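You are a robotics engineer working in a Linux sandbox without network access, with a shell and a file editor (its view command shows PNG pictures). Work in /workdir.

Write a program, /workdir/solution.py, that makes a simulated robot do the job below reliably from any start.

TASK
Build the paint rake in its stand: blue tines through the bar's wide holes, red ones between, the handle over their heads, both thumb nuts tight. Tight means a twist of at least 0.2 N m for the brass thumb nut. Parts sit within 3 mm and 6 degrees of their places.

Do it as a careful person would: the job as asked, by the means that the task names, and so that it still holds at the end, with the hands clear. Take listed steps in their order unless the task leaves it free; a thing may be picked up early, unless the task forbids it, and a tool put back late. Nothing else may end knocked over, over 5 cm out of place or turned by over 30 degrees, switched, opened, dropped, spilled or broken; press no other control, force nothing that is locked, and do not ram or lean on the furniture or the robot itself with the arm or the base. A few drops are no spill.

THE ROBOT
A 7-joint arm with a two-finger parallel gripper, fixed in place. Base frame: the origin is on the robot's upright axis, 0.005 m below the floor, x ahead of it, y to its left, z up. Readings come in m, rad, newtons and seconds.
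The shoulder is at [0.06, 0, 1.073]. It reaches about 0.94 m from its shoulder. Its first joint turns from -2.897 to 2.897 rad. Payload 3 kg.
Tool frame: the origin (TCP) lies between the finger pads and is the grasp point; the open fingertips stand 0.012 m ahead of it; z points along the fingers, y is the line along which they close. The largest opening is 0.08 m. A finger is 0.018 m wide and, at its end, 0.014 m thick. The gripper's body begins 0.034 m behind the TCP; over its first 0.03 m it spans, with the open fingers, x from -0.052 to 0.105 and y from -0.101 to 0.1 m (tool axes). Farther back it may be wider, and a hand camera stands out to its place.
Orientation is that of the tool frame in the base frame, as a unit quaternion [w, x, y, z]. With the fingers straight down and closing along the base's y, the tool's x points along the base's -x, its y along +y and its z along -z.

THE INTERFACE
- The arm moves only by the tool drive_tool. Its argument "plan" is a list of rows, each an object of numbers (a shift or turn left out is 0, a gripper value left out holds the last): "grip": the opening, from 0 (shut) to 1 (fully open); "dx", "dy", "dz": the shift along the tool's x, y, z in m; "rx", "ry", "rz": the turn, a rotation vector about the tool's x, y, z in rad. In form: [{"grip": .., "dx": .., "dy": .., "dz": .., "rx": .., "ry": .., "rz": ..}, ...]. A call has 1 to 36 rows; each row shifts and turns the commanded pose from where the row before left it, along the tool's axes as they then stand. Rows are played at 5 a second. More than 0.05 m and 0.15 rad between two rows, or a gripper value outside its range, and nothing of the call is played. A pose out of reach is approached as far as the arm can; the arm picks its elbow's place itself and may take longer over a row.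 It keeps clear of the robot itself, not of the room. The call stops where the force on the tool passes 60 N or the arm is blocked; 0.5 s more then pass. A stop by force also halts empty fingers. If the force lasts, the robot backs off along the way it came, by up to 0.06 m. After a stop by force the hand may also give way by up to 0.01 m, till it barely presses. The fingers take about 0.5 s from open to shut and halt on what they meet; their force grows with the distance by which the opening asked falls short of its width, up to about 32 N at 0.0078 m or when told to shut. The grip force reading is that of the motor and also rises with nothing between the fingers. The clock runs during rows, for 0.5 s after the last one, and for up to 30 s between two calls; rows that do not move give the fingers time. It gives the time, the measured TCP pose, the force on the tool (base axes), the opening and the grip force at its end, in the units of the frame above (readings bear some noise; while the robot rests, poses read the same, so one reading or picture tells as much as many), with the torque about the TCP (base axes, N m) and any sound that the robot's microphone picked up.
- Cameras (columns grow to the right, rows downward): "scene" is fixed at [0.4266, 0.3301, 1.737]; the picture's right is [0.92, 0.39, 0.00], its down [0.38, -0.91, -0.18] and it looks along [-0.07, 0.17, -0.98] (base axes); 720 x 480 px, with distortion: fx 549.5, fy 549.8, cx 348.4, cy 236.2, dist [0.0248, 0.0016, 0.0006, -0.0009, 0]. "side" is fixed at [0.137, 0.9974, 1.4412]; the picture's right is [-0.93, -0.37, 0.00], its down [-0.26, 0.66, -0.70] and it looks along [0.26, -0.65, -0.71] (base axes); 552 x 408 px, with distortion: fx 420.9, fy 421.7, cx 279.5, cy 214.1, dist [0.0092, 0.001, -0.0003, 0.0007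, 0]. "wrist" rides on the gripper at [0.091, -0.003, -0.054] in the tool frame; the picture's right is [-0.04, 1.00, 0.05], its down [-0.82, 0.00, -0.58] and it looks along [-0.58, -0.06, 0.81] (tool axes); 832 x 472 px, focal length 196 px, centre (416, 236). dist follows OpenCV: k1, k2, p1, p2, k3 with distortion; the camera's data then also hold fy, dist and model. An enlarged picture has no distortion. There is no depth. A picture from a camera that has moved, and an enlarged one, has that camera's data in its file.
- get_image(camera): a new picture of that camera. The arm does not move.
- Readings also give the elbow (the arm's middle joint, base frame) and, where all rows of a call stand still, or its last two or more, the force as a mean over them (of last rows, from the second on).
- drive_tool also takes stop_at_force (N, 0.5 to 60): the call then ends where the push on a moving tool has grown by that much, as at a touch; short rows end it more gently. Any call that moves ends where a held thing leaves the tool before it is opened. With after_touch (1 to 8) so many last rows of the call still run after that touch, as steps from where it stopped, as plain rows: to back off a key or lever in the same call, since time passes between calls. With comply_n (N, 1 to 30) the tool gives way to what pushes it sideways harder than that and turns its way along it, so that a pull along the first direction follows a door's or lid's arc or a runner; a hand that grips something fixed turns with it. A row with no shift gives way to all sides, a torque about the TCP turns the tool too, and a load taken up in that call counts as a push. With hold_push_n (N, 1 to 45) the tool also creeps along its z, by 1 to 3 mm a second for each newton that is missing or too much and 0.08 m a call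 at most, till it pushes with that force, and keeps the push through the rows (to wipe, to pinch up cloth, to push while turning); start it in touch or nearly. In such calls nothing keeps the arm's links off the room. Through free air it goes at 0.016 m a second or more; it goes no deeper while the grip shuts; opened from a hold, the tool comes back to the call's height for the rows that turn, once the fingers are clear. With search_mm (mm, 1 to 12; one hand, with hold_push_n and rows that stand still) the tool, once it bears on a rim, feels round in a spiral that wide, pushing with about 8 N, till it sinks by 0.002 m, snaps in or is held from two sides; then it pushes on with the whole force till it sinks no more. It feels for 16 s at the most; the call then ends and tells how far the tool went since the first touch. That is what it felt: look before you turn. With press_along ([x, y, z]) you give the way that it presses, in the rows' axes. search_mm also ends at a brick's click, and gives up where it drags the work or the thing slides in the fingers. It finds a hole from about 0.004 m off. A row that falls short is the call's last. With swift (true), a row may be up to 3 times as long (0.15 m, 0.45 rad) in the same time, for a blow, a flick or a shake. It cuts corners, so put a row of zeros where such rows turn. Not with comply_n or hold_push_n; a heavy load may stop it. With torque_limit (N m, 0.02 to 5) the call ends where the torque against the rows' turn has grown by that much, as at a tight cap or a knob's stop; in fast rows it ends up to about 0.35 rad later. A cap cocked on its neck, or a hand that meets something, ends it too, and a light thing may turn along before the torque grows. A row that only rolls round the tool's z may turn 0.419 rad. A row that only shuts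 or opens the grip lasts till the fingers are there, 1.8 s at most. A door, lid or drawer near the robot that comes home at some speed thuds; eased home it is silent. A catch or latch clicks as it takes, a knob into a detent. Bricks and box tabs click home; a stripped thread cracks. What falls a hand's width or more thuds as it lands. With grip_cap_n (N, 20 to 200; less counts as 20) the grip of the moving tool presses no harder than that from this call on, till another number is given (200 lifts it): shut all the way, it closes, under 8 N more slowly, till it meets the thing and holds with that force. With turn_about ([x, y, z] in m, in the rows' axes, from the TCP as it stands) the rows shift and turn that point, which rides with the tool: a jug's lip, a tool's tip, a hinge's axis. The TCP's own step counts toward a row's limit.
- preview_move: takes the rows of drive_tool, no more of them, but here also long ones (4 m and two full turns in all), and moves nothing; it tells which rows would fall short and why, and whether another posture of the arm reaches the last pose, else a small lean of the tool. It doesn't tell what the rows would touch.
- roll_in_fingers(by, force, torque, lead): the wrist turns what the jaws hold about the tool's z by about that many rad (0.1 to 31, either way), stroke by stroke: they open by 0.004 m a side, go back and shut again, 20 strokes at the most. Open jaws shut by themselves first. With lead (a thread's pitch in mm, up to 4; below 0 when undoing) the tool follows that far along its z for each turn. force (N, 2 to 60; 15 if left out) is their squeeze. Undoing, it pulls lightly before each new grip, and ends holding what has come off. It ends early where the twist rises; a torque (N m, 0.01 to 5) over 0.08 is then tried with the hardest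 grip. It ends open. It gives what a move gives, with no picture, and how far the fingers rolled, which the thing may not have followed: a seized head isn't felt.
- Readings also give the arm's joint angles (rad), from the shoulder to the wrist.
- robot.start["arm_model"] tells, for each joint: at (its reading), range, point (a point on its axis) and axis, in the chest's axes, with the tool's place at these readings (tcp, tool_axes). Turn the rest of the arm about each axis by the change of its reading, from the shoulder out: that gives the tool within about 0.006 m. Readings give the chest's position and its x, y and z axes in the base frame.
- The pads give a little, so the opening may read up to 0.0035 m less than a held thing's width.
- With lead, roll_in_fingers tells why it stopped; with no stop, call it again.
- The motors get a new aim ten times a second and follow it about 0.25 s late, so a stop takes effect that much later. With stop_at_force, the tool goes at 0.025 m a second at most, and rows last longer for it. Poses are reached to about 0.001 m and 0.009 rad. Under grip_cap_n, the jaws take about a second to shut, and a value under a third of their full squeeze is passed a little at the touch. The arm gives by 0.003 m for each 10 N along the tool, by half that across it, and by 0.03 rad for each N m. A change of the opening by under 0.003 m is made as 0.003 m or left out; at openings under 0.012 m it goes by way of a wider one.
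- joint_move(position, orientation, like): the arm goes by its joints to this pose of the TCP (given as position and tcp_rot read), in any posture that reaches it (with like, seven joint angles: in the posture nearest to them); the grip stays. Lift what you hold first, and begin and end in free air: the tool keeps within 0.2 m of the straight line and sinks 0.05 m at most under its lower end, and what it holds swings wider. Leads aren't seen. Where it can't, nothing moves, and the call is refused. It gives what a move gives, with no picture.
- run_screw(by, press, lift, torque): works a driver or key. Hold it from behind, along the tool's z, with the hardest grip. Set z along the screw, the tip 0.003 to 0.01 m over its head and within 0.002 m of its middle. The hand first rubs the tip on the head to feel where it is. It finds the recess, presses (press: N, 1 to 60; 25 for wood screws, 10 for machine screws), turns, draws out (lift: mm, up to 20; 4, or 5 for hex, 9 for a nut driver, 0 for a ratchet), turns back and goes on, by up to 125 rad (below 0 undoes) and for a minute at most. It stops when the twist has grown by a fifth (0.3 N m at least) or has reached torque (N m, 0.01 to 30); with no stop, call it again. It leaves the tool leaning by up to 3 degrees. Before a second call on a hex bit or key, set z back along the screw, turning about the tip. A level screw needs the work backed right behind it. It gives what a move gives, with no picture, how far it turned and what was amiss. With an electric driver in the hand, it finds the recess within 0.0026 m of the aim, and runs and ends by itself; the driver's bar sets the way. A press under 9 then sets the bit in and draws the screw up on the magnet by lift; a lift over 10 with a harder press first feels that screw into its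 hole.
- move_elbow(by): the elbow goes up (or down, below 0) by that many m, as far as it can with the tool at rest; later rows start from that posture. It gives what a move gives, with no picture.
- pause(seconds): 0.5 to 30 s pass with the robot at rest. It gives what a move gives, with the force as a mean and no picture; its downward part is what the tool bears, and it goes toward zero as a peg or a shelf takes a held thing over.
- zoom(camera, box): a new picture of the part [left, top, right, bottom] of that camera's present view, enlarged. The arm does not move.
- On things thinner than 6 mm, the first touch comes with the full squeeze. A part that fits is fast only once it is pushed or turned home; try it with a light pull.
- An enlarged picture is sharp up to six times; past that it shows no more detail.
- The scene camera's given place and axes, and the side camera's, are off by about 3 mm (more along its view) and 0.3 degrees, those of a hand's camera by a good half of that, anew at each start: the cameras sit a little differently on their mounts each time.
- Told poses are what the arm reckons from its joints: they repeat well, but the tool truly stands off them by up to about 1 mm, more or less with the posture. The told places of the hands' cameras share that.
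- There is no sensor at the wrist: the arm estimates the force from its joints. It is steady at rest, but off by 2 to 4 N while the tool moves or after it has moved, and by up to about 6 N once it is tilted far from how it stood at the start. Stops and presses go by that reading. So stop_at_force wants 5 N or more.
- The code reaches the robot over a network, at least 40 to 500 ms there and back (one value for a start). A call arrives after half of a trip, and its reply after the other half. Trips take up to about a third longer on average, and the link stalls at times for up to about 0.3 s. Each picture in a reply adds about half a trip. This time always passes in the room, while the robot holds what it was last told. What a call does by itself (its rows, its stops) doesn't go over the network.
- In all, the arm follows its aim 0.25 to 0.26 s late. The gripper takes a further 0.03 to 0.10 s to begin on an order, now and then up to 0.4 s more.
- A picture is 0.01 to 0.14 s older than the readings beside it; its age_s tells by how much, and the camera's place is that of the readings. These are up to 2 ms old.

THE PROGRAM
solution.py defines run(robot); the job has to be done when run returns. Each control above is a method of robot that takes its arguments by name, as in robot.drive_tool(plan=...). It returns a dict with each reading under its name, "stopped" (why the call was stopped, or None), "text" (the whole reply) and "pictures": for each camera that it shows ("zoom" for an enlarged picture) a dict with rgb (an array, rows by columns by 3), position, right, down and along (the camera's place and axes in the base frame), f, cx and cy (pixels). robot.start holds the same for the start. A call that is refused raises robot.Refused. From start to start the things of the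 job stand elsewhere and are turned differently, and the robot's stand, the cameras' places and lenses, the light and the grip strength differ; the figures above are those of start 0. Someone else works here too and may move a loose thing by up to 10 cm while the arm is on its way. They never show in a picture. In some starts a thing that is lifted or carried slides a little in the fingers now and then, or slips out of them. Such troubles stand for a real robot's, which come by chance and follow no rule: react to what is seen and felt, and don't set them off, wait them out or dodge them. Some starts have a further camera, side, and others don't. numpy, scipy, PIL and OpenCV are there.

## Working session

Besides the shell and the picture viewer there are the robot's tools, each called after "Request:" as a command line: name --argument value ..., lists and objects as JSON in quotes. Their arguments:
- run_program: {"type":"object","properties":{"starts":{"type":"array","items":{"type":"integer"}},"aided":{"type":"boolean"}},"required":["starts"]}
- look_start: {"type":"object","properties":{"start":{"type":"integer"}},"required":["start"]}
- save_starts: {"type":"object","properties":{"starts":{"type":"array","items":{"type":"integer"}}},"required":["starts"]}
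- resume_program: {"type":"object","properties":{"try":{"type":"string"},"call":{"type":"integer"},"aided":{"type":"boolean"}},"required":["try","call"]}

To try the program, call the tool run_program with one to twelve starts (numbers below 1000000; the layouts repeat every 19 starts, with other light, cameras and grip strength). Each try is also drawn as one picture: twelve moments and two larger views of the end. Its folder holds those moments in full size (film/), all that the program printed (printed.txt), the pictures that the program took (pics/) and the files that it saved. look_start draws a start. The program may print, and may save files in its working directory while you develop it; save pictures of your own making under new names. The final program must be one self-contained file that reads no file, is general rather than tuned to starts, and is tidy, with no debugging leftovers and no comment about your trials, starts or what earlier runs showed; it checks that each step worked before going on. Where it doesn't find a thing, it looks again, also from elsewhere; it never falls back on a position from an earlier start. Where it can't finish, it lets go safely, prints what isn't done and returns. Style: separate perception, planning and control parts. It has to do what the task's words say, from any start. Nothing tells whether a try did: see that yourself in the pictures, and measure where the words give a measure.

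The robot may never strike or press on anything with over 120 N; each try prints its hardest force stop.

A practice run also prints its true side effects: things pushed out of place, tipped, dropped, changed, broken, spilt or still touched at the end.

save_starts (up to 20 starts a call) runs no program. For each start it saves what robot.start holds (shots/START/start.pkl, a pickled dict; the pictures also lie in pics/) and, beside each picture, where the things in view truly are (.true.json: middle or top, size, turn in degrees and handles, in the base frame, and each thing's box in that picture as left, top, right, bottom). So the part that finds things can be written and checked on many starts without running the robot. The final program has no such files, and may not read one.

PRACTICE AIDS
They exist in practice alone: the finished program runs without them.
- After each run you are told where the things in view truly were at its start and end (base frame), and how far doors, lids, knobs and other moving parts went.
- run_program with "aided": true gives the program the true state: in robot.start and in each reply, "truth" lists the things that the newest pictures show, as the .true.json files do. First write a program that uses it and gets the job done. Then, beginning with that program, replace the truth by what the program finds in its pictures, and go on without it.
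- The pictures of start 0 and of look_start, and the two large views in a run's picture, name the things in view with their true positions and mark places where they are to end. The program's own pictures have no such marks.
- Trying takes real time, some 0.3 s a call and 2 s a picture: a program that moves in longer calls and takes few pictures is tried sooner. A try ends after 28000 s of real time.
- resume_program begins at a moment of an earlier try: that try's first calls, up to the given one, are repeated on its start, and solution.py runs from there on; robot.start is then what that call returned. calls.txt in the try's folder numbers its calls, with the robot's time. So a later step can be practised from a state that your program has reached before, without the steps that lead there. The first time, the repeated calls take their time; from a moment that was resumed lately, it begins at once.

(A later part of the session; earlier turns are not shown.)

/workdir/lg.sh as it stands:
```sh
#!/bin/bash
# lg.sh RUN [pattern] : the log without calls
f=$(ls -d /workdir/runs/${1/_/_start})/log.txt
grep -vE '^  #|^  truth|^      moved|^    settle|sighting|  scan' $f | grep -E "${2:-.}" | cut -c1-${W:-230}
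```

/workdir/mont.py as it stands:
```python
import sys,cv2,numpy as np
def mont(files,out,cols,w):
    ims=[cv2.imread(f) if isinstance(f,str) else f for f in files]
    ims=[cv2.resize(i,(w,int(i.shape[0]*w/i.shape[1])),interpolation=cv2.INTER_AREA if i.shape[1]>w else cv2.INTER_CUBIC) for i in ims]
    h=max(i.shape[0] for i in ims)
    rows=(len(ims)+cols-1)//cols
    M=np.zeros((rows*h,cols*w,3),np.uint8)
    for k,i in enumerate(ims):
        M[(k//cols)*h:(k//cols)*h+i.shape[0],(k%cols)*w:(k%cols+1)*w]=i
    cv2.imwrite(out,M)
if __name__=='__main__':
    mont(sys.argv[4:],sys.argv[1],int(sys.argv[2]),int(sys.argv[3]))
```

```bash
cd /workdir && W=170 ./lg.sh 039_147 | sed -n '/STEP tine 1/,/STEP the handle/p' | grep -E 'STEP|head|tine down|track bar' | head -60; ls runs/039_start147/pics | grep -v json | sed -n 1,60p | tr '\n' ' '; grep -n "^def " dev/tools.py
```

```text
STEP tine 1 (blue) at call 49 real 88 cpu 12
  last look [pic 22 rec 23] <head [549.08 512.47 972.48] yaw 140.86 tilt 0.0 sup 0.95> [-0.22  0.43 -0.01]
  track bar [pic 23 rec 25] <bar [700.85 316.94 978.74] yaw 112.31 tilt 0.0 sup 1.00> [-0.03  0.3   0.23]
  tine down [-0.22  0.24  1.86]
  head [pic 24 rec 26] <head [673.2  384.55 995.01] yaw 112.31 tilt 0.0 sup 0.93> [ 0.3  -0.08 -0.35]
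  head 0.93 [-0.04  0.32 -0.42]
STEP tine 2 (red) at call 70 real 115 cpu 13
  last look [pic 25 rec 27] <head [517.2  538.72 972.54] yaw 140.86 tilt 0.0 sup 0.96> [0.14 0.45 0.05]
  track bar [pic 26 rec 29] <bar [701.03 316.59 978.83] yaw 112.35 tilt 0.0 sup 1.00> [-0.4  -0.03  0.09]
  tine down [-0.45  0.57  2.75]
  head [pic 27 rec 30] <head [684.24 357.45 995.48] yaw 112.35 tilt 0.0 sup 0.94> [ 0.51 -0.01 -0.03]
  head 0.94 [-0.2   0.5  -0.04]
STEP tine 3 (red) at call 88 real 139 cpu 13
  last look [pic 28 rec 31] <head [581.48 486.36 972.55] yaw 140.86 tilt 0.0 sup 0.97> [-0.06  0.56  0.07]
  track bar [pic 29 rec 33] <bar [701.08 316.85 978.84] yaw 112.33 tilt 0.0 sup 1.00> [ 0.23 -0.14  0.  ]
  tine down [-0.04  0.39  2.46]
  head [pic 30 rec 34] <head [695.17 330.36 995.13] yaw 112.33 tilt 0.0 sup 0.91> [ 0.19  0.32 -0.33]
  head 0.91 [-0.38  0.06 -0.39]
STEP tine 4 (red) at call 107 real 162 cpu 14
  last look [pic 31 rec 35] <head [577.86 547.38 972.51] yaw 140.86 tilt 0.0 sup 0.95> [-0.3  -0.12  0.02]
  track bar [pic 32 rec 37] <bar [700.79 316.66 978.97] yaw 112.35 tilt 0.0 sup 0.99> [-0.07  0.34  0.13]
  tine down [-0.36  0.7   2.79]
  head [pic 33 rec 38] <head [706.45 303.8  995.19] yaw 112.35 tilt 0.0 sup 0.93> [ 0.48 -0.34 -0.39]
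  head 0.93 [ 0.14  0.6  -0.46]
STEP tine 5 (red) at call 123 real 185 cpu 14
  last look [pic 34 rec 39] <head [609.97 521.44 972.55] yaw 140.86 tilt 0.0 sup 0.95> [-0.43  0.18  0.06]
  track bar [pic 35 rec 41] <bar [700.94 316.64 978.9 ] yaw 112.32 tilt 0.0 sup 0.98> [-0.07 -0.14 -0.07]
  tine down [-0.28  0.56  2.76]
  head [pic 36 rec 42] <head [717.49 276.74 995.38] yaw 112.32 tilt 0.0 sup 0.93> [ 0.43 -0.16 -0.17]
  head 0.93 [-0.02  0.47 -0.2 ]
STEP tine 6 (blue) at call 139 real 210 cpu 14
  last look [pic 37 rec 43] <head [545.67 574.11 972.52] yaw 140.86 tilt 0.0 sup 0.94> [-0.26  0.37  0.04]
  track bar [pic 38 rec 45] <bar [700.79 316.81 978.8 ] yaw 112.31 tilt 0.0 sup 0.95> [ 0.21  0.07 -0.1 ]
  tine down [ 0.23 -0.06  2.96]
  head [pic 39 rec 46] <head [728.65 250.01 995.14] yaw 112.31 tilt 0.0 sup 0.92> [ 0.35 -0.39 -0.29]
  head 0.92 [ 0.24  0.49 -0.35]
STEP the handle at call 156 real 242 cpu 14
000_scene.png 000_side.png 000_wrist.png 002_wrist.png 003_scene.png 005_wrist.png 008_zoom.png 010_zoom.png 013_zoom.png 015_zoom.png 017_zoom.png 020_zoom.png 022_zoom.png 025_zoom.png 027_wrist.png 029_wrist.png 032_wrist.png 034_zoom.png 037_zoom.png 041_wrist.png 046_wrist.png 060_zoom.png 062_zoom.png 063_zoom.png 066_zoom.png 070_zoom.png 078_zoom.png 086_zoom.png 090_zoom.png 098_zoom.png 108_zoom.png 112_zoom.png 119_zoom.png 131_zoom.png 134_zoom.png 141_zoom.png 149_zoom.png 153_zoom.png 160_zoom.png 168_zoom.png 171_zoom.png 178_zoom.png 187_zoom.png 190_zoom.png 193_zoom.png 196_zoom.png 201_wrist.png 213_zoom.png 215_zoom.png 217_zoom.png 221_zoom.png 228_zoom.png 232_zoom.png 235_zoom.png 238_zoom.png 251_zoom.png 253_zoom.png 256_zoom.png 262_zoom.png 265_zoom.png 6:def truth(s):
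11:def true_scale(T):
15:def true_parts(T,kind):
23:def tool_of(r):
25:def draw(view,parts,reach=0.8,others=(),k=1):
32:def trace(*a): pass
47:def state(run,call=None):
```

```bash
cd /workdir && cat > dev/mont.py <<'EOF'
import sys, glob, cv2, numpy as np
run=sys.argv[1].replace('_','_start'); out=sys.argv[2]; idx=[int(a) for a in sys.argv[3:]]
fs=[f for f in sorted(glob.glob(f'/workdir/runs/{run}/pics/*.png'), key=lambda f:int(f.split('/')[-1].split('_')[0])) if not f.split('/')[-1].startswith('000')]
ims=[]
for i in idx:
    im=cv2.resize(cv2.imread(fs[i-1]),(760,431)); cv2.putText(im,f'{i} '+fs[i-1].split('/')[-1],(8,22),0,0.7,(0,255,255),2); ims.append(im)
if len(ims)%2: ims.append(ims[0]*0)
cv2.imwrite(out,np.vstack([np.hstack(ims[i:i+2]) for i in range(0,len(ims),2)]))
EOF
python3 dev/mont.py 039_147 /tmp/m147.png 40 44 48 77; python3 dev/mont.py 039_151 /tmp/m151.png 63 66 73 75
```

```text
(no output)
```

View /tmp/m147.png

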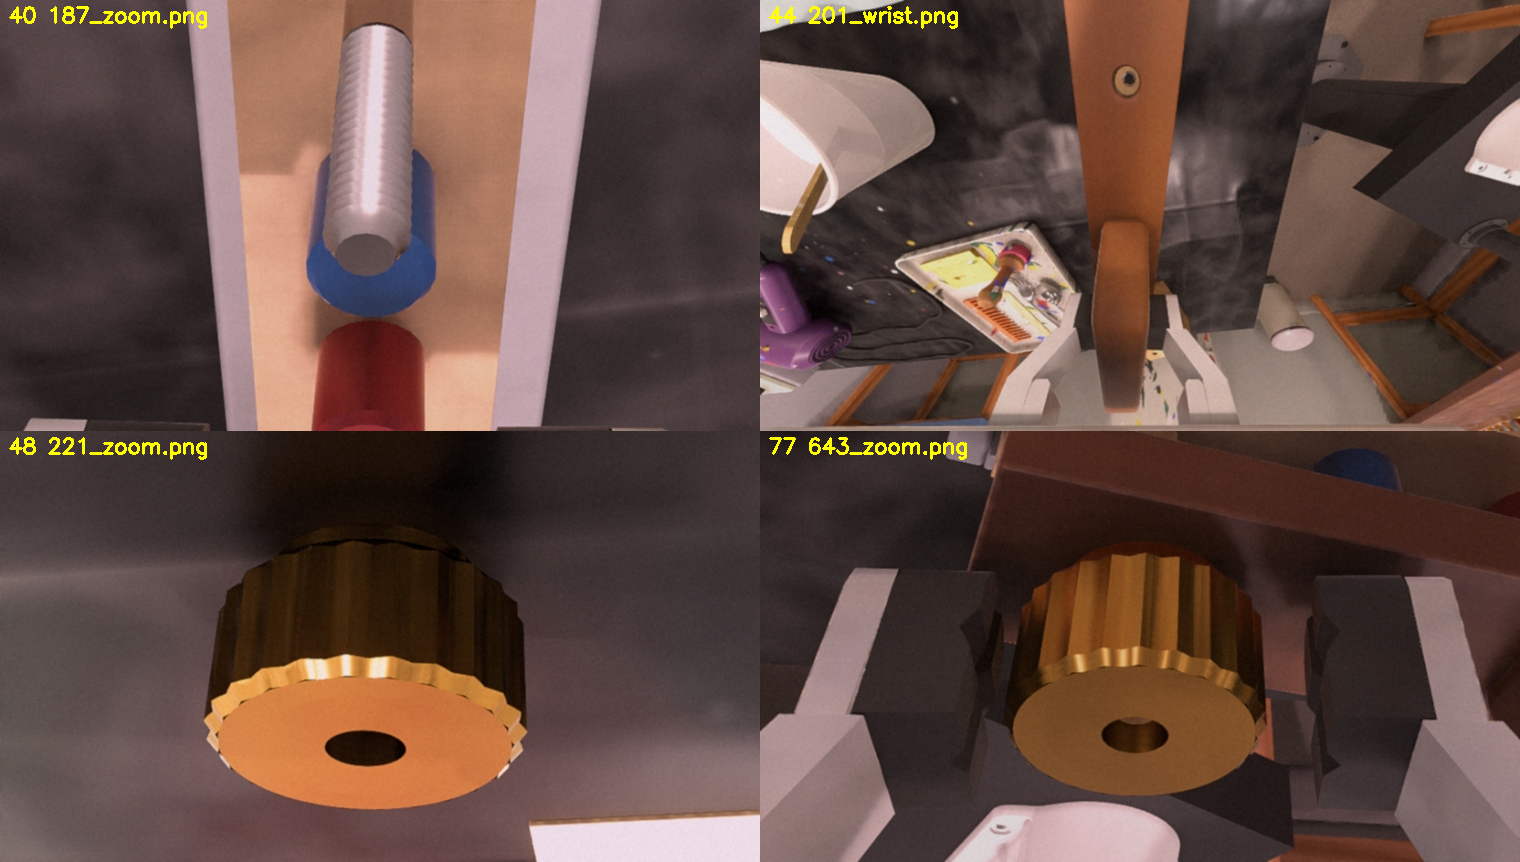

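View /tmp/m151.png

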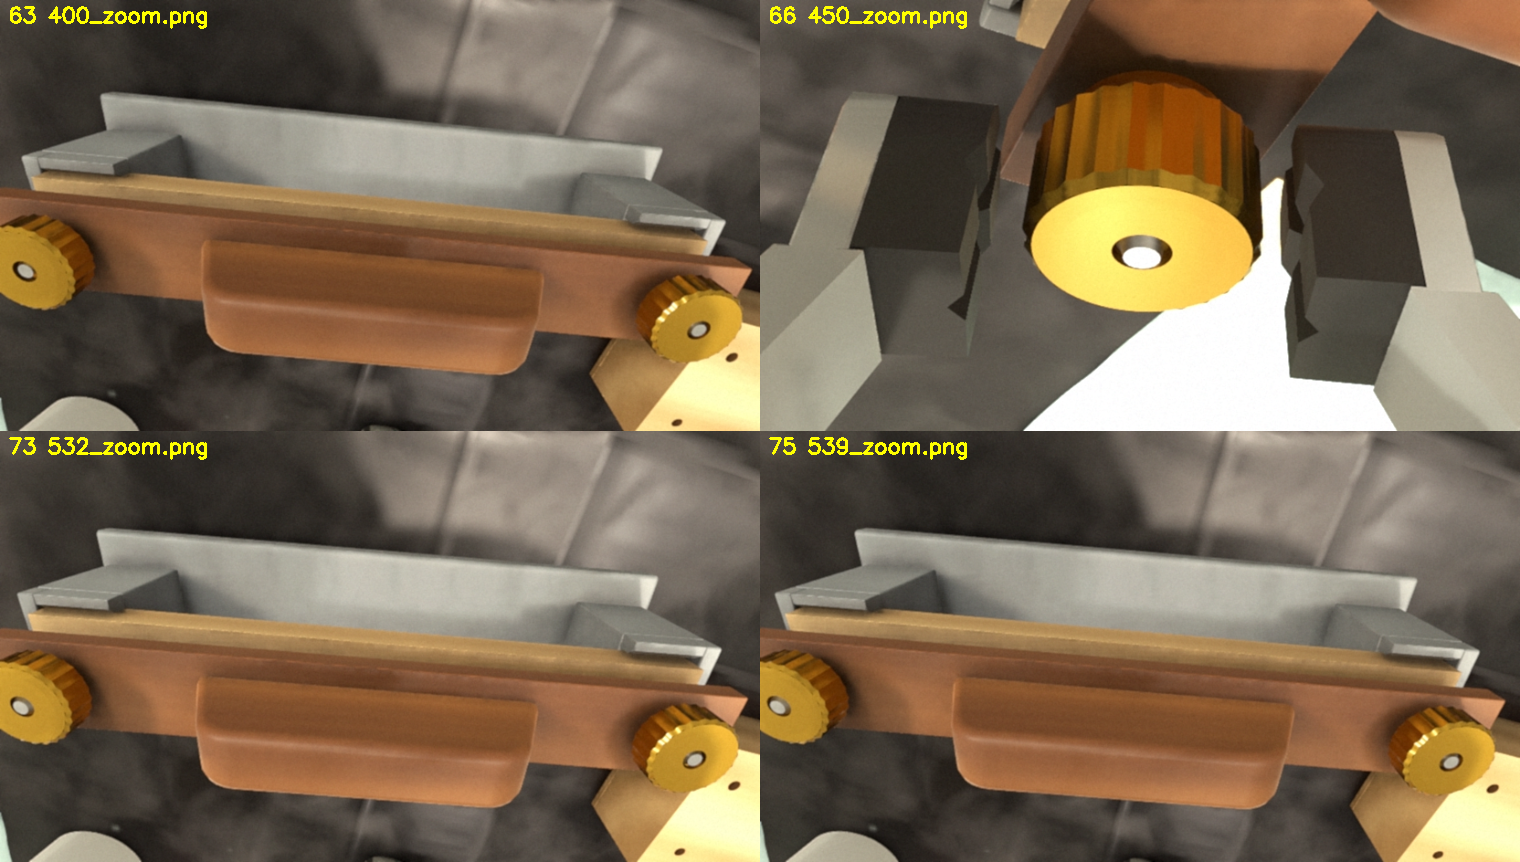

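```bash
cd /workdir && sed -i 's/fs\[i-1\]/fs[i]/g' dev/mont.py && python3 dev/mont.py 039_147 /tmp/m147.png 40 44 69 77; cat src/65_bench.py; sed -n 76,235p src/20_shapes.py
```

```text
# =============================================================================
# Control: looking for things
# =============================================================================

class Bench:
    """Knows where things were last seen, and takes the camera there to look again."""

    def __init__(self, robot):
        self.robot = robot
        self.table = robot.pose.p[2] - 300
        self.scale = np.ones(3)
        self.middle = robot.pose.at_height(self.table).p
        self.seen = {}              # the things on the table, by kind
        self.bar = None             # once it is in the stand
        self.stand = None           # as last seen under the bar
        self.fitted = []            # (kind, seat) of what sits on the bar
        self.load = None            # the kind of part in the fingers
        self.grip = None            # its pose in the tool's frame
        self.stock = {}             # the colour of the tine in each seat of the block
        self.clutter = np.zeros((0, 3))
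        self.spots = []             # places known to be on the table

    def held(self, tool=None):
        """The part in the fingers, with the tool where it is or at another pose."""
        return Part(SHAPES[self.load], (tool or self.robot.pose) @ self.grip, self.scale)

    def level(self, *goals):
        """The height at which the hand and its load clear the work, turned as now or as at the goals."""
        hangs = [FINGERTIP]
        for tool in (self.robot.aim, *goals):
            hangs.append(tool.p[2] - tool(CAMERA.corners())[:, 2].min())
            hangs.append(tool.p[2] - self.held(tool).foot if self.load else 0)
        near = self.clutter[np.linalg.norm((self.clutter - self.middle)[:, :2], axis=1) < 250]
        rake_top = self.table + (SEAT + BAR_TOP + HEAD_TOP + GRIP_TOP) * self.scale[2]
        return near[:, 2].max(initial=rake_top) + max(hangs) + 5

    def go(self, goal, opening=None):
        self.robot.travel(goal, self.level(goal), opening)

    def look(self, points=None, margin=12):
        """A view past the part in the fingers."""
        view = self.robot.look(points, margin)
        return replace(view, load=self.held(view.hand.pose) if self.load else None)

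    def rake(self, *kinds):
        """What sits on the bar, or those of it that are of some kinds."""
        return [self.bar.carrying(kind, seat) for kind, seat in self.fitted if kind in kinds or not kinds]

    def things(self):
        things = list(chain(*self.seen.values()))
        things += [block.carrying("head", seat) for block in self.seen.get("block", ())
                   for seat in BLOCK_SEATS if self.stock.get(seat, True)]
        return things + ([self.bar, self.bar.carrying("stand", -Z * SEAT)] + self.rake() if self.bar else [])

    def neighbours(self, part):
        return [thing for thing in self.things() if length(thing.pose.p - part.pose.p) > 8]

    def obstacles(self, target=None):
        """Points of everything on the table, or of all that the hand could meet on its way to a target."""
        if target is None:
            return np.vstack([self.clutter] + [thing.hull() for thing in self.things()])
        points = np.vstack([self.clutter] + [thing.hull() for thing in self.neighbours(target)])
        return points[points[:, 2] > target.foot + 2]

    def note(self, kind, part):
        """Keeps in mind where a part has been seen, put or lost."""
        others = [nut for nut in self.seen["nut"] if length(nut.middle - part.middle) > 20] if kind == "nut" else []
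        self.seen[kind] = [part] + others

    def take(self, kind, part):
        """Keeps in mind that a part has been picked up, and that its place is free."""
        self.load, self.grip = kind, settled_grip(self.robot.pose, part)
        self.seen[kind] = self.seen.get(kind, [])[1:]
        if kind in PLATES and part.foot < self.table + 3 and part.pose.tilt < 0.05:
            self.spots += [spot + share * (self.middle - spot) for share in (0, 0.15, 0.3)
                           for spot in part.at([(x, 0, 0) for x in range(-105, 106, 35)])]

    def vantage(self, points, facing, height, ahead):
        """The pose from which the camera sees some points, at a height that clears the work."""
        target = np.append(points[:, :2].mean(0), points[:, 2].min())
        return viewpoint(target, facing, max(height, self.level(tool_at(target, facing)) - target[2]), ahead)

    def look_at(self, points, facing, height, ahead=0.25, margin=12):
        """Takes the camera above some points and returns a view of them."""
        self.go(self.vantage(points, facing, height, ahead), None if self.load else WIDEST)
        return self.look(points, margin)

    def hidden_share(self, part, eye):
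        return np.mean(np.any([thing.hides(part.hull(), eye) for thing in self.neighbours(part)], axis=0))

    def look_closely(self, part, facings, ahead):
        """A close view of a part, from the first of some facings at which other things don't hide it."""
        def drawback(index):
            eye = (self.vantage(part.corners(), facings[index], 165, ahead) @ self.robot.mount).p
            return 0.03 * index + np.mean([self.hidden_share(part, eye + 15 * heading(yaw)) for yaw in all_round(90)])

        return self.look_at(part.corners(), facings[min(range(len(facings)), key=drawback)], 165, ahead, 30)

    def sweep(self, height):
        """Wide views of both cameras, with the hand at several places above the work."""
        facing = bearing(self.middle)
        for aside, back in ((0, 0), (-250, 0), (250, 0), (0, 200), (-400, 200), (400, 200)):
            target = self.middle + aside * heading(facing + np.pi / 2) - back * heading(facing)
            if length((target - SHOULDER)[:2]) > 350:
                self.robot.travel(viewpoint(target, bearing(target), height), self.table + height)
                yield self.look()
                yield self.robot.look_from_above()

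    def find_bar(self, overview):
        """The bar at its true height and size, from two views of it."""
        for view in chain([overview], self.sweep(300)):
            for rough, ahead in product(sight_bar(view, self.table, self.scale, 0.35)[:1], (0.25, 0.55)):
                self.robot.move(viewpoint(rough.pose.p, facing_across(rough), 300, ahead), opening=WIDEST)
                closer = self.robot.look()
                for again in sight_bar(closer, self.table, self.scale, 0.35):
                    bar = triangulate((view, rough), (closer, again))
                    trace('bar', closer, bar)
                    if bar:
                        return bar
        raise Failure("the bar was not found")

    def survey(self):
        """Measures the table's height, the kit's size and the camera's mount, and maps the bench."""
        robot = self.robot
        robot.mount_error = np.zeros(6)
        overview = robot.look_from_above()
        bar, sightings = self.find_bar(overview), []
        for pose in calibration_poses(bar):
            robot.move(pose)
            view = robot.look(bar.corners(), 25)
            for found in sight_bar(view, bar.pose.p[2], bar.scale, 0.15, bar)[:1]:
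                found = fit([view], found, freedom(3, 3, 3, 0.01, 0.01, 0.02, 0.02, 0.1), 3)
                bar = turned_towards(found, bar.pose.yaw)
                sightings.append((view, bar))
                trace('  sighting', view, bar)
        require(len(sightings) >= 5, "the bar was lost from sight")
        robot.mount_error, bar = calibrate(sightings)
        trace('calibrated', robot.mount_error[:3], robot.mount_error[3:] * 1000, bar, bar.scale * 100)
        require(bar.support > 0.6, "the views of the bar disagree")
        self.table, self.scale, self.middle = bar.pose.p[2], bar.scale, bar.pose.p
        self.clutter = np.zeros((0, 3))
        self.seen = {kind: detect(overview, kind, self.middle, self.scale)[:count]
                     for kind, count in (("stand", 1), ("handle", 1), ("block", 1), ("nut", 2))}
        self.seen["bar"] = [bar]
        trace('survey', overview, *chain(*self.seen.values()))
        stand = self.locate("stand")
        self.middle = stand.pose.p
        self.map_clutter(viewpoint(self.middle, facing_across(stand), 270, 0))

    def map_clutter(self, pose):
        views = []
        for shift in ((0, 0, 0), (0, 35, 0), (35, 0, 0)):
            self.robot.move(pose @ Pose(p=np.array(shift, float)))
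            views.append(self.robot.look())
            trace('  scan', views[-1])
        points = raised_points(views, self.table)
        self.clutter = points[KDTree(self.obstacles()[:, :2]).query(points[:, :2])[0] > 20]
        trace('clutter', len(points), len(self.clutter))

    def candidates(self, view, kind):
        """Loose parts of a kind in a view, the likeliest first."""
        standing = detect(view, kind, self.robot.pose.at_height(self.table).p, self.scale)
        dropped = [replace(part, support=part.support - 0.1)
                   for part in detect_dropped(view, kind, self.table, self.scale)]
        parts = []
        for part in sorted(standing + dropped, key=lambda part: -part.support):
            in_range = length(part.middle - self.middle) < 650 and length((part.middle - SHOULDER)[:2]) > 280
            if in_range and not any(in_line(view, part, other) for other in parts + self.rake(kind)):
                parts.append(part)
        trace('  candidates', kind, view, *parts)
        return parts

    def inspect(self, kind, guess, facing):
        """Looks closely at the place where a part was seen.  Returns the part, or None."""
        view = self.look_closely(guess, either_side(facing, 0, 0.7, 1.4, 2.1, 2.8), 0.6 if kind == "nut" else 0.25)
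        found = confirmed(view, kind, [guess, upturned(guess)] if kind == "nut" else [guess])
        if not found or found[0].support < (0.8 if kind in TUMBLES else 0.7):
            found = self.candidates(view, kind) or found
        trace('inspect', kind, view, *(found or [None, guess]))
        if not found:
            return None
        views, part = [view], found[0]
        if part.pose.tilt > 0.001 or abs(part.foot - self.table) > 3 or kind == "nut" and part.support < 0.88:
            turns = (2.6,) if kind in PLATES else (1.2, 1.8, 2.4)
            views.append(self.look_closely(part, either_side(facing_and_lean(self.robot.aim)[0], *turns), 0.5))
            part = tumbled_part(views, kind, part, self.table)
            trace('  two views', view, part, part.foot - self.table)
            trace('  two views', views[1], part)
            if part.support < 0.65 or part.foot < self.table - 5:
                return None
            part = part.standing_on(self.table) if part.foot < self.table + 2.5 else part
            if part.pose.tilt > (0.12 if kind == "nut" else 0.02):
                return part
        return fit(views, part.placed(upright(part.pose.p, part.pose.yaw)), LYING, 2)

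    def search(self, point):
        """Views of the table round a point, from all sides."""
        for turned in (0, np.pi, np.pi / 2, -np.pi / 2):
            yield self.look_at(circle(np.append(point[:2], self.table), 190)[0], bearing(point) + turned, 240, 0.4)

    def guesses(self, kind):
        """Where a part may be: where it was last seen, near there, or anywhere on the bench."""
        views, tried = self.sweep(270), []
        if self.seen.get(kind):
            last = self.seen[kind].pop(0)
            yield last
            views = chain(self.search(last.pose.p), views)
        for view in views:
            fresh = [part for part in self.candidates(view, kind)
                     if sum(length(part.middle - place) < 15 for place in tried) < 2][:3]
            tried += [part.middle for part in fresh]
            yield from fresh

    def locate(self, kind, facing=None):
        """A loose part of this kind, freshly measured."""
        for guess in self.guesses(kind):
            usual = bearing(guess.pose.p) if kind in ("nut", *SHAFT_RADII) else facing_across(guess)
            part = self.inspect(kind, guess, usual if facing is None else facing)
            if part:
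                self.note(kind, part)
                self.clutter = self.clutter[KDTree(part.hull()[:, :2]).query(self.clutter[:, :2])[0] > 20]
                return part
        raise Failure(f"the {kind}{' tine' * (kind in SHAFT_RADII)} was not found")

    def last_look(self, kind, part):
        """The part under the open fingers, or None if it is not as thought.  One that is hidden is taken on trust."""
        view, neighbours = self.look(part.corners()), self.neighbours(part)
        if self.hidden_share(part, view.camera.p) > (0.8 if kind in PLATES else 0.2):
            return part
        seen = fit([view], part, sliding(part), 3, neighbours)
        trace('  last look', view, seen, seen.pose.p - part.pose.p)
        if kind == "nut" and fit([view], upturned(part), RESTING, 3, neighbours).support > seen.support + 0.12:
            return None
        return seen if seen.support > 0.5 and (kind not in SHAFT_RADII or head_colour(view, seen) == kind) else None

    def take_stock(self):
        """Sees, from two places, which tines stand in the block."""
        block = self.locate("block", self.bar.pose.yaw)
        steep = self.look(block.corners())
        slanting = self.look_at(block.corners(), self.bar.pose.yaw, 165, 0.6)
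        self.stock = {seat: tine_in_block([slanting, steep], block, seat, expected=self.stock.get(seat, True))
                      for seat in BLOCK_SEATS}
        trace('stock', slanting, block, list(self.stock.values()))

    def track_bar(self, view, *others):
        """Follows the bar in the stand.  Tells whether the view shows it where it was."""
        bar = fit([view], self.bar, freedom(2, 2, 0.5, yaw=0.02), 2.5, self.rake() + list(others))
        trace('  track bar', view, bar, self.bar.pose.inverse()(bar.pose.p))
        if bar.support > 0.5:
            self.bar = bar
        return bar.support > 0.5

    def inspect_rake(self):
        """A view of the whole rake, which is looked for if the stand has been moved."""
        for _ in range(2):
            stand = self.bar.carrying("stand", -Z * SEAT)
            view = self.look_at(np.vstack([stand.corners(), self.bar.corners()]), facing_across(stand), 160, 0.27)
            self.stand = fit([view], stand, LYING, 4, [self.bar] + self.rake())
            trace('  track stand', view, self.stand)
            if self.stand.support > 0.35 and self.track_bar(view, self.stand):
                return view
            self.seen["loaded stand"] = [self.bar.carrying("loaded stand", -Z * SEAT)]
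            stand = turned_towards(self.locate("loaded stand"), self.bar.pose.yaw)
            self.bar, self.seen["loaded stand"] = stand.carrying("bar", Z * SEAT), []
        raise Failure("the bar is not in the stand")



class Ring:
    """A round edge, such as the rim of a hole, in a face that looks up (side 1) or down (side -1)."""

    def __init__(self, x, radius, z, weight=1.5, side=1):
        self.points, self.tangents = circle(np.array([x, 0, z], float), radius)
        self.weight, self.side = weight, side

    def corners(self):
        return self.points

    def outline(self, eye):
        facing = self.side * (eye[2] - self.points[:, 2]) > 0
        return self.points[facing], self.tangents[facing]

    def hides(self, points, eye):
        return np.zeros(len(points), bool)


def slab(start, ray, low, high):
    """Where rays enter and leave the space between two planes."""
    ray = np.where(np.abs(ray) < 1e-9, 1e-9, ray)
    first, second = (low - start) / ray, (high - start) / ray
    return np.minimum(first, second), np.maximum(first, second)


def circle(centre, radius):
    angles = np.linspace(0, 2 * np.pi, int(np.clip(5 * radius, 16, 48)), endpoint=False)
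    spokes = np.column_stack([np.cos(angles), np.sin(angles), 0 * angles])
    return centre + radius * spokes, np.cross(Z, spokes)


# The kit's proportions.  Its true size, across and in height, is measured.
HOLE_XS = (-70, -42, -14, 14, 42, 70)
STUD_XS = (-100, 100)
BAR_WIDTH, BAR_TOP, STUD_TOP = 30, 14, 48
FOOT_TOP, SEAT, STAND_TOP = 8, 55, 64
GRIP_WIDTH, PLATE_TOP, GRIP_TOP = 18, 8, 40
HEAD_RADIUS, HEAD_TOP, SHAFT = 6.5, 12, 44
NUT_RADIUS, NUT_TOP, COLLAR = 12.8, 14, 2.8
HANDLE_SEAT, NUT_SEAT = (0, 0, BAR_TOP + HEAD_TOP), BAR_TOP + HEAD_TOP + PLATE_TOP
BLOCK_TOP = 50
BLOCK_SEATS = [(x, y, BLOCK_TOP) for x in (-40, 0, 40) for y in (-22, 22)]
SHAFT_RADII = {"red": 2, "blue": 4}
PLATES = {"bar": BAR_TOP, "handle": PLATE_TOP}      # the long parts and their thickness


def tine_colour(x):
    """Blue tines go through the bar's wide holes."""
    return "blue" if abs(x) == max(HOLE_XS) else "red"


def stud_shape(x, foot, weight):
    return [Cylinder(x, 3, (foot, STUD_TOP - 3), weight, rims=()),
            Cylinder(x, (3, 1.9), (STUD_TOP - 3, STUD_TOP), weight / 2, rims=(1,))]


def hole_shape(x, radius, top):
    return [Ring(x, radius, top), Ring(x, radius, 0, side=-1)]


def tine_shape(radius):
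    return HEAD + [Cylinder(0, radius, (6 - SHAFT, 0), rims=()),
                   Cylinder(0, (0.3 * radius, radius), (-SHAFT, 6 - SHAFT), 2, rims=(0,))]


HEAD = [Cylinder(0, HEAD_RADIUS, (0, HEAD_TOP - 1.2)), Ring(0, 5.6, HEAD_TOP, 0.6)]
STAND = [Box((-130.7, 130.7), (-34.8, 34.8), (0, FOOT_TOP), margin=3)] + [
    solid for end in (-1, 1) for solid in (
        Box((end * 95, end * 126.5), (-21, 21), (FOOT_TOP, SEAT)),
        Box((end * 121, end * 126.5), (-21, 21), (SEAT, STAND_TOP)),
        Box((end * 95, end * 121), (-21, -17.6), (SEAT, STAND_TOP)),
        Box((end * 95, end * 121), (17.6, 21), (SEAT, STAND_TOP)))]

SHAPES = {
    "bar": [Box((-120, 120), (-15, 15), (0, BAR_TOP))]
    + [solid for x in STUD_XS for solid in stud_shape(x, BAR_TOP, 0.5)]
    + [rim for x in HOLE_XS for rim in hole_shape(x, SHAFT_RADII[tine_colour(x)] + 0.35, BAR_TOP)],
    "handle": [Box((-120, 120), (-15, 15), (0, PLATE_TOP)),
               Box((-50, 50), (-9, 9), (PLATE_TOP, GRIP_TOP), weight=0.01, margin=8)]
    + [rim for x in STUD_XS for rim in hole_shape(x, 3.75, PLATE_TOP)],
    "stand": STAND,
    "loaded stand": STAND + [Box((-120, 120), (-15, 15), (SEAT, SEAT + BAR_TOP))],
    "block": [Box((-57.5, 57.5), (-40, 40), (0, BLOCK_TOP))],
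    "nut": [Cylinder(0, NUT_RADIUS, (COLLAR + 1, NUT_TOP - 1), 0.2), Cylinder(0, 9.1, (0, COLLAR + 1), 0.2, rims=()),
            Ring(0, 12, NUT_TOP, 1), Ring(0, 3.3, NUT_TOP),
            Ring(0, 12, COLLAR, 0.7, -1), Ring(0, 9.1, 0, 0.7, -1), Ring(0, 4.1, 0, 1, -1)],
    "stud": stud_shape(0, NUT_SEAT, 1),
    "head": HEAD,
    **{colour: tine_shape(radius) for colour, radius in SHAFT_RADII.items()},
}


@dataclass(frozen=True)
class Part:
    """A model at a pose.  `support` is the share of its outline that the pictures show."""
    shape: list
    pose: Pose
    scale: np.ndarray
    support: float = 0.0

    def at(self, points):
        return self.pose(np.asarray(points, float) * self.scale)

    def local(self, points):
        return self.pose.inverse()(points) / self.scale

    def corners(self):
        return self.at(np.vstack([solid.corners() for solid in self.shape]))

    @property
    def middle(self):
        corners = self.corners()
        return (corners.min(0) + corners.max(0)) / 2

    @property
    def foot(self):
        return self.corners()[:, 2].min()

    def hull(self):
        """Points all along the part's edges and across its main face."""
        edges = [solid.outline(FROM_ABOVE)[0] for solid in self.shape]
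        return np.vstack([self.corners(), *map(self.at, edges + [edges[0] * (1, share, 1) for share in (0.2, 0.6)])])

    def without_studs(self):
        return replace(self, shape=self.shape[:1]) if self.shape is SHAPES["bar"] else self

    def carrying(self, kind, point):
        """A part of another kind as it would sit at a point of this one."""
        return Part(SHAPES[kind], Pose(self.pose.R, self.at(point)), self.scale)

    def hides(self, points, eye):
        points, eye = self.local(points), self.local(eye)
        return np.any([solid.hides(points, eye) for solid in self.shape], axis=0)

    def placed(self, pose):
        return replace(self, pose=pose)

    def standing_on(self, z):
        return self.placed(self.pose.shifted(Z * (z - self.foot)))

    def nudged(self, step):
        """step: a shift, a turn, and the growth across and in height."""
        return replace(self, pose=self.pose.nudged(step), scale=self.scale * (1 + step[[6, 6, 7]]))


FINGERTIP = 12


def hand_model(tool, opening):
    """The palm, the box on its back and the fingers."""
    half = opening / 2
    shape = [Box((-20, 20), (-101, 101), (-60, -34)), Box((-27, 27), (-101, 101), (-150, -60)),
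             Box((-52, -20), (-16, 16), (-150, -43))]
    for side in (-1, 1):
        for inner, outer, zs in ((0, 14, (-5, FINGERTIP)), (9, 20, (-14, -5)), (12, 26, (-34, -14))):
            shape.append(Box((-10, 10), (side * (half + inner), side * (half + outer)), zs))
    return Part(shape, tool, np.ones(3))
```

View /tmp/m147.png

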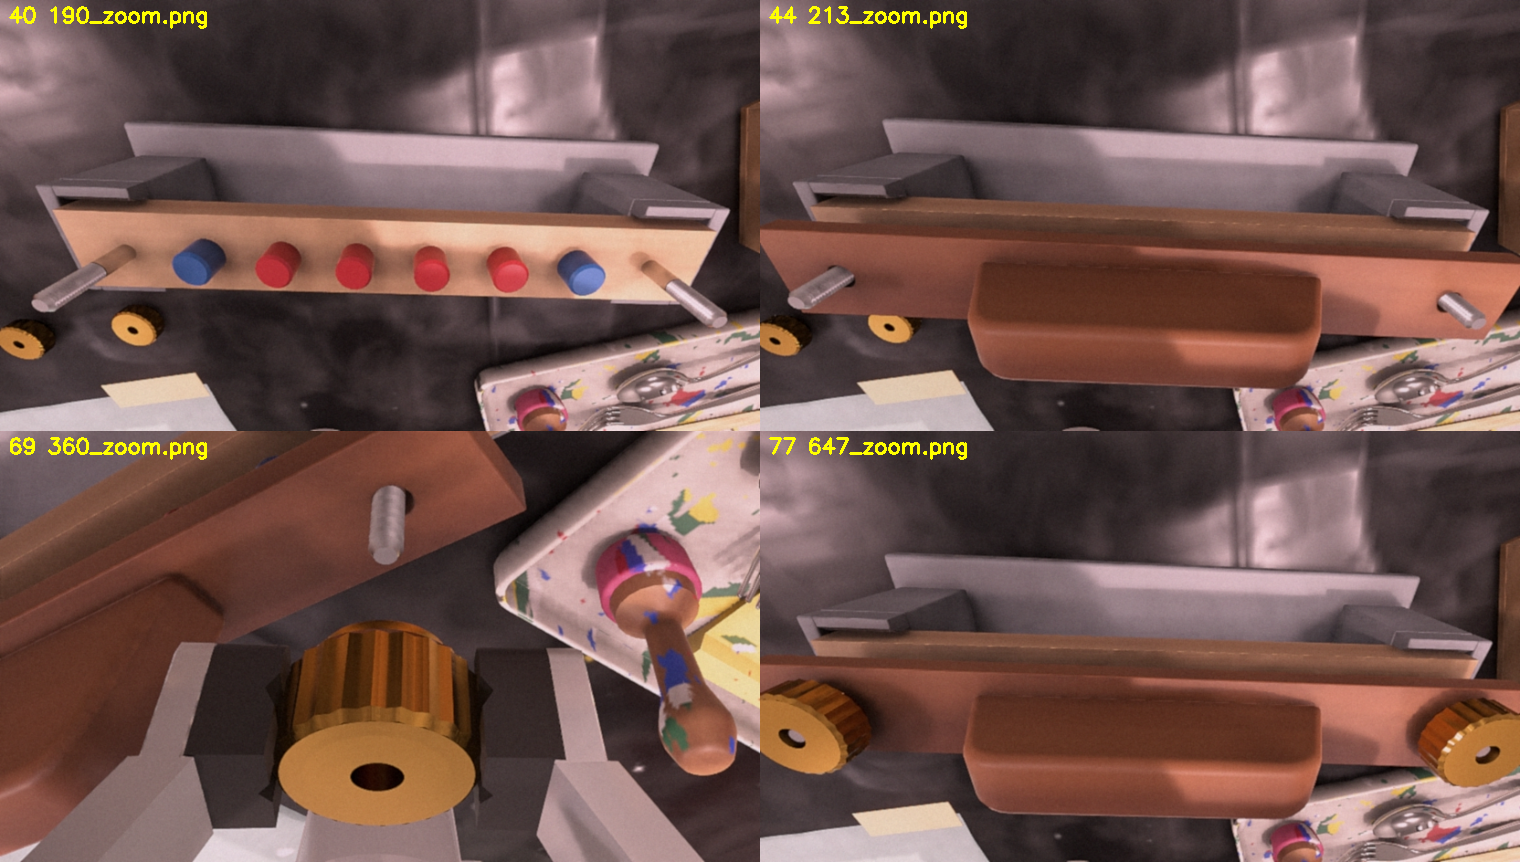

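```bash
cd /workdir && grep -E '^  #1(6[5-9]|7[0-9]) ' runs/039_start147/log.txt | cut -c1-220; cp solution.py /tmp/dev_solution.py; cat > solution.py <<'EOF'
def run(robot):
    s = robot.start
    print({k: s[k] for k in ("position", "wrist_force", "moment", "opening", "stopped", "clock")})
    r = robot.get_image(camera="side")
    for t in r.get("truth", []):
        if 'rake' in t['name'] or 'tine' in t['name']:
            print(t['name'], t['centre'], t['tilt'], t['foot_top_z'])
EOF
```

```text
  #165 drive 8 {'stop_at_force': 8} t 279.90 [808.6  10.1 945.9] F [-1.0, 1.0, -0.3] Mz 0.04 open 34.80 0.00 q [-0.23  1.24  0.18  1.15  0.59]
  #166 drive 1  t 280.90 [808.5  10.6 945.5] F [-0.8, 0.4, 0.3] Mz 0.02 open 18.60 31.20 q [-0.23  1.25  0.18  1.13  0.59]
  #167 drive 24  t 286.30 [ 707.   302.6 1099.9] F [-1.4, 0.9, 0.6] Mz 0.13 open 18.60 30.60 q [ 0.2   1.23 -0.1   1.38 -1.47]
  #169 drive 3  t 287.80 [ 707.6  302.9 1072.2] F [-2.6, -0.2, 0.6] Mz 0.05 open 18.60 31.20 q [ 0.2   1.29 -0.11  1.31 -1.47]
  #170 drive 3  t 289.00 [ 707.6  302.8 1071.8] F [-1.7, 0.2, -1.7] Mz 0.01 open 18.60 31.40 q [ 0.2   1.29 -0.11  1.31 -1.47]
  #171 drive 3  t 290.20 [ 707.5  302.7 1071.8] F [-2.1, 0.2, -0.4] Mz 0.08 open 18.60 31.00 q [ 0.2   1.28 -0.1   1.32 -1.47]
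  #172 drive 3  t 291.50 [ 707.3  303.6 1071.6] F [-2.2, 0.3, -1.0] Mz 0.07 open 18.60 31.30 q [ 0.2   1.28 -0.1   1.32 -1.47]
  #173 drive 3  t 292.70 [ 707.4  303.5 1071.6] F [-0.8, -0.1, -1.5] Mz 0.19 open 18.60 31.50 q [ 0.2   1.29 -0.11  1.31 -1.46]
  #174 drive 3  t 293.90 [ 707.5  303.5 1071.4] F [-1.7, -1.1, -0.8] Mz 0.03 open 18.60 30.90 q [ 0.2   1.29 -0.11  1.31 -1.46]
  #175 drive 25 {'stop_at_force': 7} t 299.20 [ 707.1  303.4 1042.1] F [-0.4, -0.7, 1.9] Mz 0.18 open 18.60 31.10 q [ 0.2   1.35 -0.1   1.23 -1.46] STOP stopped in row 23: TOUCH
  #176 drive 1  t 300.10 [ 707.1  303.4 1041.9] F [-0.8, -0.3, 0.4] Mz 0.26 open 30.80 0.10 q [ 0.2   1.34 -0.11  1.24 -1.46]
  #177 drive 2  t 301.10 [ 707.4  303.3 1076.9] F [0.4, 1.1, 0.1] Mz -0.05 open 30.80 0.10 q [ 0.2   1.27 -0.11  1.33 -1.46]
  #178 drive 14  t 304.60 [ 729.4  329.3 1076.9] F [-2.0, -0.3, -0.5] Mz -0.21 open 79.60 0.00 q [-0.02  1.03  0.01  1.41  0.06]
```

Request:
resume_program --try "039_start147" --call 179 --aided true

```text
start 147: the program ran to its end; ended at 305 s after 1 calls; force stops 0; side effects: the hand isn't clear of rake handle; picture: runs/040_start147/film.png
truly, at the start (base frame, m): grey rake stand middle [0.701, 0.316, 0.951], turned -68.0 degrees; rake bar middle [0.581, 0.252, 0.942], turned -55.0 degrees; broad blue tine middle [0.55, 0.512, 0.953], turned -174.0 degrees; fine red tine middle [0.517, 0.538, 0.953], turned 109.0 degrees; fine red tine middle [0.582, 0.485, 0.953], turned 106.0 degrees; fine red tine middle [0.578, 0.547, 0.953], turned -74.0 degrees; fine red tine middle [0.611, 0.521, 0.953], turned 66.0 degrees; broad blue tine middle [0.546, 0.573, 0.953], turned 105.0 degrees; rake handle middle [0.82, 0.001, 0.937],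 turned -38.0 degrees; brass thumb nut middle [0.847, 0.187, 0.921], turned -44.0 degrees; brass thumb nut middle [0.891, 0.118, 0.921], turned -75.0 degrees
truly, at the end (base frame, m): grey rake stand middle [0.701, 0.316, 0.951], turned -68.0 degrees; rake bar middle [0.701, 0.317, 1.007], turned -68.0 degrees; rake handle middle [0.701, 0.317, 1.034], turned 112.0 degrees; brass thumb nut middle [0.847, 0.187, 0.921], turned -44.0 degrees; brass thumb nut middle [0.891, 0.118, 0.921], turned -75.0 degrees; white-tipped stir stick middle [0.92, 0.353, 0.99], turned 166.0 degrees; rubber dabber middle [0.805, 0.485, 0.96], turned -49.0 degrees; white paint cup middle [0.94, 0.348, 0.967], turned -34.0 degrees; teaspoon middle [0.709, 0.584, 0.926], turned -45.0 degrees; tine block middle [0.564, 0.529, 0.943], turned -39.0 degrees; fork middle [0.756, 0.595, 0.929], turned -49.0 degrees; plastic paint spreader middle [0.876, 0.554, 0.922], turned -47.0 degrees; tool tray middle [0.788, 0.595, 0.923], turned -49.0 degrees; clean stir stick middle [0.767, 0.64, 0.919], turned -48.0 degrees; tall clear cup middle [1.09, 0.37, 0.975], turned -91.0 degrees; wide-tooth comb middle [0.813, 0.673, 0.921], turned -46.0 degrees
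{'position': [0.7293, 0.3292, 1.0767], 'wrist_force': [-2.0, -0.4, -0.5], 'moment': [0.08, -0.1, -0.2], 'opening': 0.0796, 'stopped': None, 'clock': 304.7}
grey rake stand [0.701, 0.316, 0.951] 0 [0.913, 0.989]
rake bar [0.701, 0.317, 1.007] 0 [0.978, 1.035]
broad blue tine [0.673, 0.384, 0.976] 0 [0.943, 1.009]
fine red tine [0.684, 0.357, 0.976] 0 [0.943, 1.009]
fine red tine [0.696, 0.33, 0.976] 0 [0.943, 1.009]
fine red tine [0.707, 0.303, 0.976] 0 [0.943, 1.009]
fine red tine [0.718, 0.277, 0.976] 0 [0.943, 1.009]
broad blue tine [0.729, 0.249, 0.976] 0 [0.943, 1.009]
rake handle [0.701, 0.317, 1.034] 1 [1.008, 1.059]
tine block [0.564, 0.529, 0.943] 0 [0.913, 0.972]
```

```bash
cd /workdir && grep -E 'torque_limit|nut on stud|STEP' runs/039_start147/log.txt | sed -n '/STEP the first nut/,$p' | head -34 | sed -e "s/{'torque_limit': 0.4}//" -e 's/ q \[.*\]//' | cut -c1-170
```

```text
STEP the first nut at call 179 real 286 cpu 15
  nut on stud [pic 49 rec 61] <nut [ 741.44  221.84 1017.12] yaw 112.37 tilt 0.0 sup 0.33> gap -1.87 [-0.28 -0.72 43.8 ]
  #230 drive 9  t 414.20 [ 740.4  221.  1038.8] F [-0.5, -2.4, 2.9] Mz -0.14 open 25.80 30.60
  nut on stud [pic 57 rec 73] <nut [ 739.99  221.63 1026.38] yaw 0.00 tilt 0.0 sup 0.95> gap 7.39 [ 0.54  0.85 11.98]
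  #236 drive 13  t 425.50 [ 740.4  221.2 1040.4] F [-0.3, 1.0, -0.1] Mz -0.10 open 26.40 31.00
  #241 drive 13  t 435.30 [ 740.2  221.5 1040. ] F [-1.6, -0.8, 0.6] Mz -0.03 open 26.00 30.60
  #246 drive 13  t 445.40 [ 740.1  221.5 1039.3] F [-0.3, -1.1, 0.6] Mz -0.02 open 25.60 31.00
  #251 drive 12  t 455.90 [ 740.5  221.2 1038.2] F [-0.8, -2.2, -0.2] Mz 0.00 open 26.40 30.30
  nut on stud [pic 58 rec 74] <nut [ 740.38  221.69 1022.7 ] yaw 0.00 tilt 0.0 sup 0.95> gap 3.71 [ 0.05  0.34 15.38]
  #257 drive 13  t 466.60 [ 740.3  221.6 1037.3] F [-1.4, 0.1, -0.7] Mz -0.02 open 26.00 31.10
  #262 drive 13  t 476.40 [ 740.1  221.8 1036. ] F [-1.4, 0.9, 2.6] Mz -0.13 open 25.60 31.00
  #267 drive 8  t 484.40 [ 740.1  221.2 1036. ] F [-0.8, 1.2, 4.2] Mz 0.03 open 26.40 30.90
  nut on stud [pic 59 rec 75] <nut [ 740.25  221.87 1020.42] yaw 0.00 tilt 0.0 sup 0.96> gap 1.43 [ 0.16 -0.01 15.12]
STEP the second nut at call 269 real 495 cpu 31
  #321 drive 9  t 622.00 [ 661.6  413.4 1039.8] F [-1.7, 1.6, 4.2] Mz -0.02 open 26.40 31.10
  nut on stud [pic 71 rec 94] <nut [ 661.66  413.81 1026.64] yaw 0.00 tilt 0.0 sup 0.95> gap 7.66 [ 0.04  0.51 12.98]
  #327 drive 13  t 632.00 [ 661.7  413.9 1040.5] F [-5.4, 1.3, 0.0] Mz -0.02 open 26.40 31.20
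  #332 drive 13  t 642.10 [ 661.2  413.5 1040.2] F [-2.0, 1.7, 0.0] Mz 0.09 open 26.00 30.60
  #337 drive 13  t 651.90 [ 661.4  413.8 1039.9] F [-2.6, 0.6, 0.1] Mz 0.04 open 25.60 30.80
  #342 drive 12  t 661.70 [ 661.4  413.4 1038.6] F [-2.6, 2.3, 0.0] Mz 0.07 open 26.40 30.50
  nut on stud [pic 72 rec 95] <nut [ 661.8   413.68 1023.22] yaw 0.00 tilt 0.0 sup 0.96> gap 4.23 [ 0.37  0.23 15.36]
  #348 drive 13  t 672.10 [ 661.5  413.1 1037.6] F [-3.5, -0.9, -0.4] Mz 0.03 open 26.00 31.30
  #353 drive 13  t 683.20 [ 661.6  413.2 1036.6] F [-1.8, 1.0, 1.6] Mz -0.04 open 25.60 30.90
  #358 drive 13  t 692.00 [ 661.5  413.3 1036.3] F [-0.6, 0.9, 3.2] Mz -0.21 open 25.80 31.30 STOP stopped in row 8: the torque grew by the amount asked
  #363 drive 13  t 698.90 [ 661.6  413.4 1037.1] F [-1.9, -0.8, 0.4] Mz -0.31 open 25.80 30.80 STOP stopped in row 3: the torque grew by the amount asked
  #368 drive 13  t 704.80 [ 661.3  413.7 1037.1] F [-1.8, 1.5, -0.7] Mz -0.04 open 25.80 31.30 STOP stopped in row 3: the torque grew by the amount asked
  #373 drive 13  t 710.90 [ 662.3  413.2 1036.6] F [-4.1, 2.7, 1.3] Mz -0.39 open 25.80 31.40 STOP stopped in row 4: the torque grew by the amount asked
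  #378 drive 13  t 716.80 [ 662.4  414.2 1036.6] F [-0.1, 0.2, 0.8] Mz -0.30 open 25.80 31.40 STOP stopped in row 3: the torque grew by the amount asked
  #383 drive 13  t 723.00 [ 662.2  413.5 1036.7] F [-1.3, 0.2, 1.5] Mz -0.30 open 26.00 30.70 STOP stopped in row 3: the torque grew by the amount asked
  #388 drive 13  t 729.00 [ 661.9  413.8 1035.9] F [-1.0, -1.0, 1.8] Mz -0.11 open 26.20 30.70 STOP stopped in row 3: the torque grew by the amount asked
  #393 drive 13  t 735.10 [ 661.9  414.5 1036.4] F [-0.4, -0.2, 1.6] Mz 0.01 open 25.80 30.90 STOP stopped in row 3: the torque grew by the amount asked
  #398 drive 13  t 741.50 [ 661.2  413.5 1036.1] F [-2.9, -1.0, 1.5] Mz -0.14 open 26.40 31.40 STOP stopped in row 4: the torque grew by the amount asked
  #403 drive 13  t 747.80 [ 662.5  413.2 1035.7] F [-0.9, -1.4, -0.3] Mz -0.10 open 26.20 31.40 STOP stopped in row 3: the torque grew by the amount asked
  nut on stud [pic 73 rec 96] <nut [ 661.34  412.89 1021.46] yaw 0.00 tilt 0.0 sup 0.95> gap 2.47 [-0.7   0.32 14.5 ]
```

Request:
resume_program --try "039_start147" --call 269 --aided true

```text
start 147: the program ran to its end; ended at 490 s after 1 calls; force stops 0; side effects: rake nut was dropped, not set down; picture: runs/041_start147/film.png
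truly, at the start (base frame, m): grey rake stand middle [0.701, 0.316, 0.951], turned -68.0 degrees; rake bar middle [0.581, 0.252, 0.942], turned -55.0 degrees; broad blue tine middle [0.55, 0.512, 0.953], turned -174.0 degrees; fine red tine middle [0.517, 0.538, 0.953], turned 109.0 degrees; fine red tine middle [0.582, 0.485, 0.953], turned 106.0 degrees; fine red tine middle [0.578, 0.547, 0.953], turned -74.0 degrees; fine red tine middle [0.611, 0.521, 0.953], turned 66.0 degrees; broad blue tine middle [0.546, 0.573, 0.953], turned 105.0 degrees; rake handle middle [0.82, 0.001, 0.937], turned -38.0 degrees; brass thumb nut middle [0.847, 0.187, 0.921], turned -44.0 degrees; brass thumb nut middle [0.891, 0.118, 0.921], turned -75.0 degrees
truly, at the end (base frame, m): grey rake stand middle [0.701, 0.316, 0.951], turned -68.0 degrees; rake bar middle [0.701, 0.317, 1.007], turned -68.0 degrees; broad blue tine middle [0.673, 0.384, 0.976], turned -165.0 degrees; fine red tine middle [0.684, 0.357, 0.976], turned 160.0 degrees; fine red tine middle [0.696, 0.33, 0.976], turned 156.0 degrees; fine red tine middle [0.707, 0.303, 0.976], turned -79.0 degrees; fine red tine middle [0.718, 0.277, 0.976], turned 85.0 degrees; broad blue tine middle [0.729, 0.249, 0.976], turned 104.0 degrees; rake handle middle [0.701, 0.317, 1.034], turned 112.0 degrees; brass thumb nut middle [0.847, 0.187, 0.921], turned -44.0 degrees; brass thumb nut middle [0.622, 0.193, 0.921], turned -70.0 degrees; tine block middle [0.564, 0.529, 0.943], turned -39.0 degrees; rubber dabber middle [0.805, 0.485, 0.96], turned -49.0 degrees; teaspoon middle [0.709, 0.584, 0.926], turned -45.0 degrees; fork middle [0.756, 0.595, 0.929], turned -49.0 degrees; white-tipped stir stick middle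 [0.92, 0.353, 0.99], turned 166.0 degrees
{'position': [0.4874, 0.2782, 1.0289], 'wrist_force': [-0.2, -0.1, 0.4], 'moment': [0.02, 0.1, -0.16], 'opening': 0.035, 'stopped': None, 'clock': 490.1}
grey rake stand [0.701, 0.316, 0.951] 0 [0.913, 0.989]
rake bar [0.701, 0.317, 1.007] 0 [0.978, 1.035]
rake handle [0.701, 0.317, 1.034] 1 [1.008, 1.059]
tine block [0.564, 0.529, 0.943] 0 [0.913, 0.972]
```

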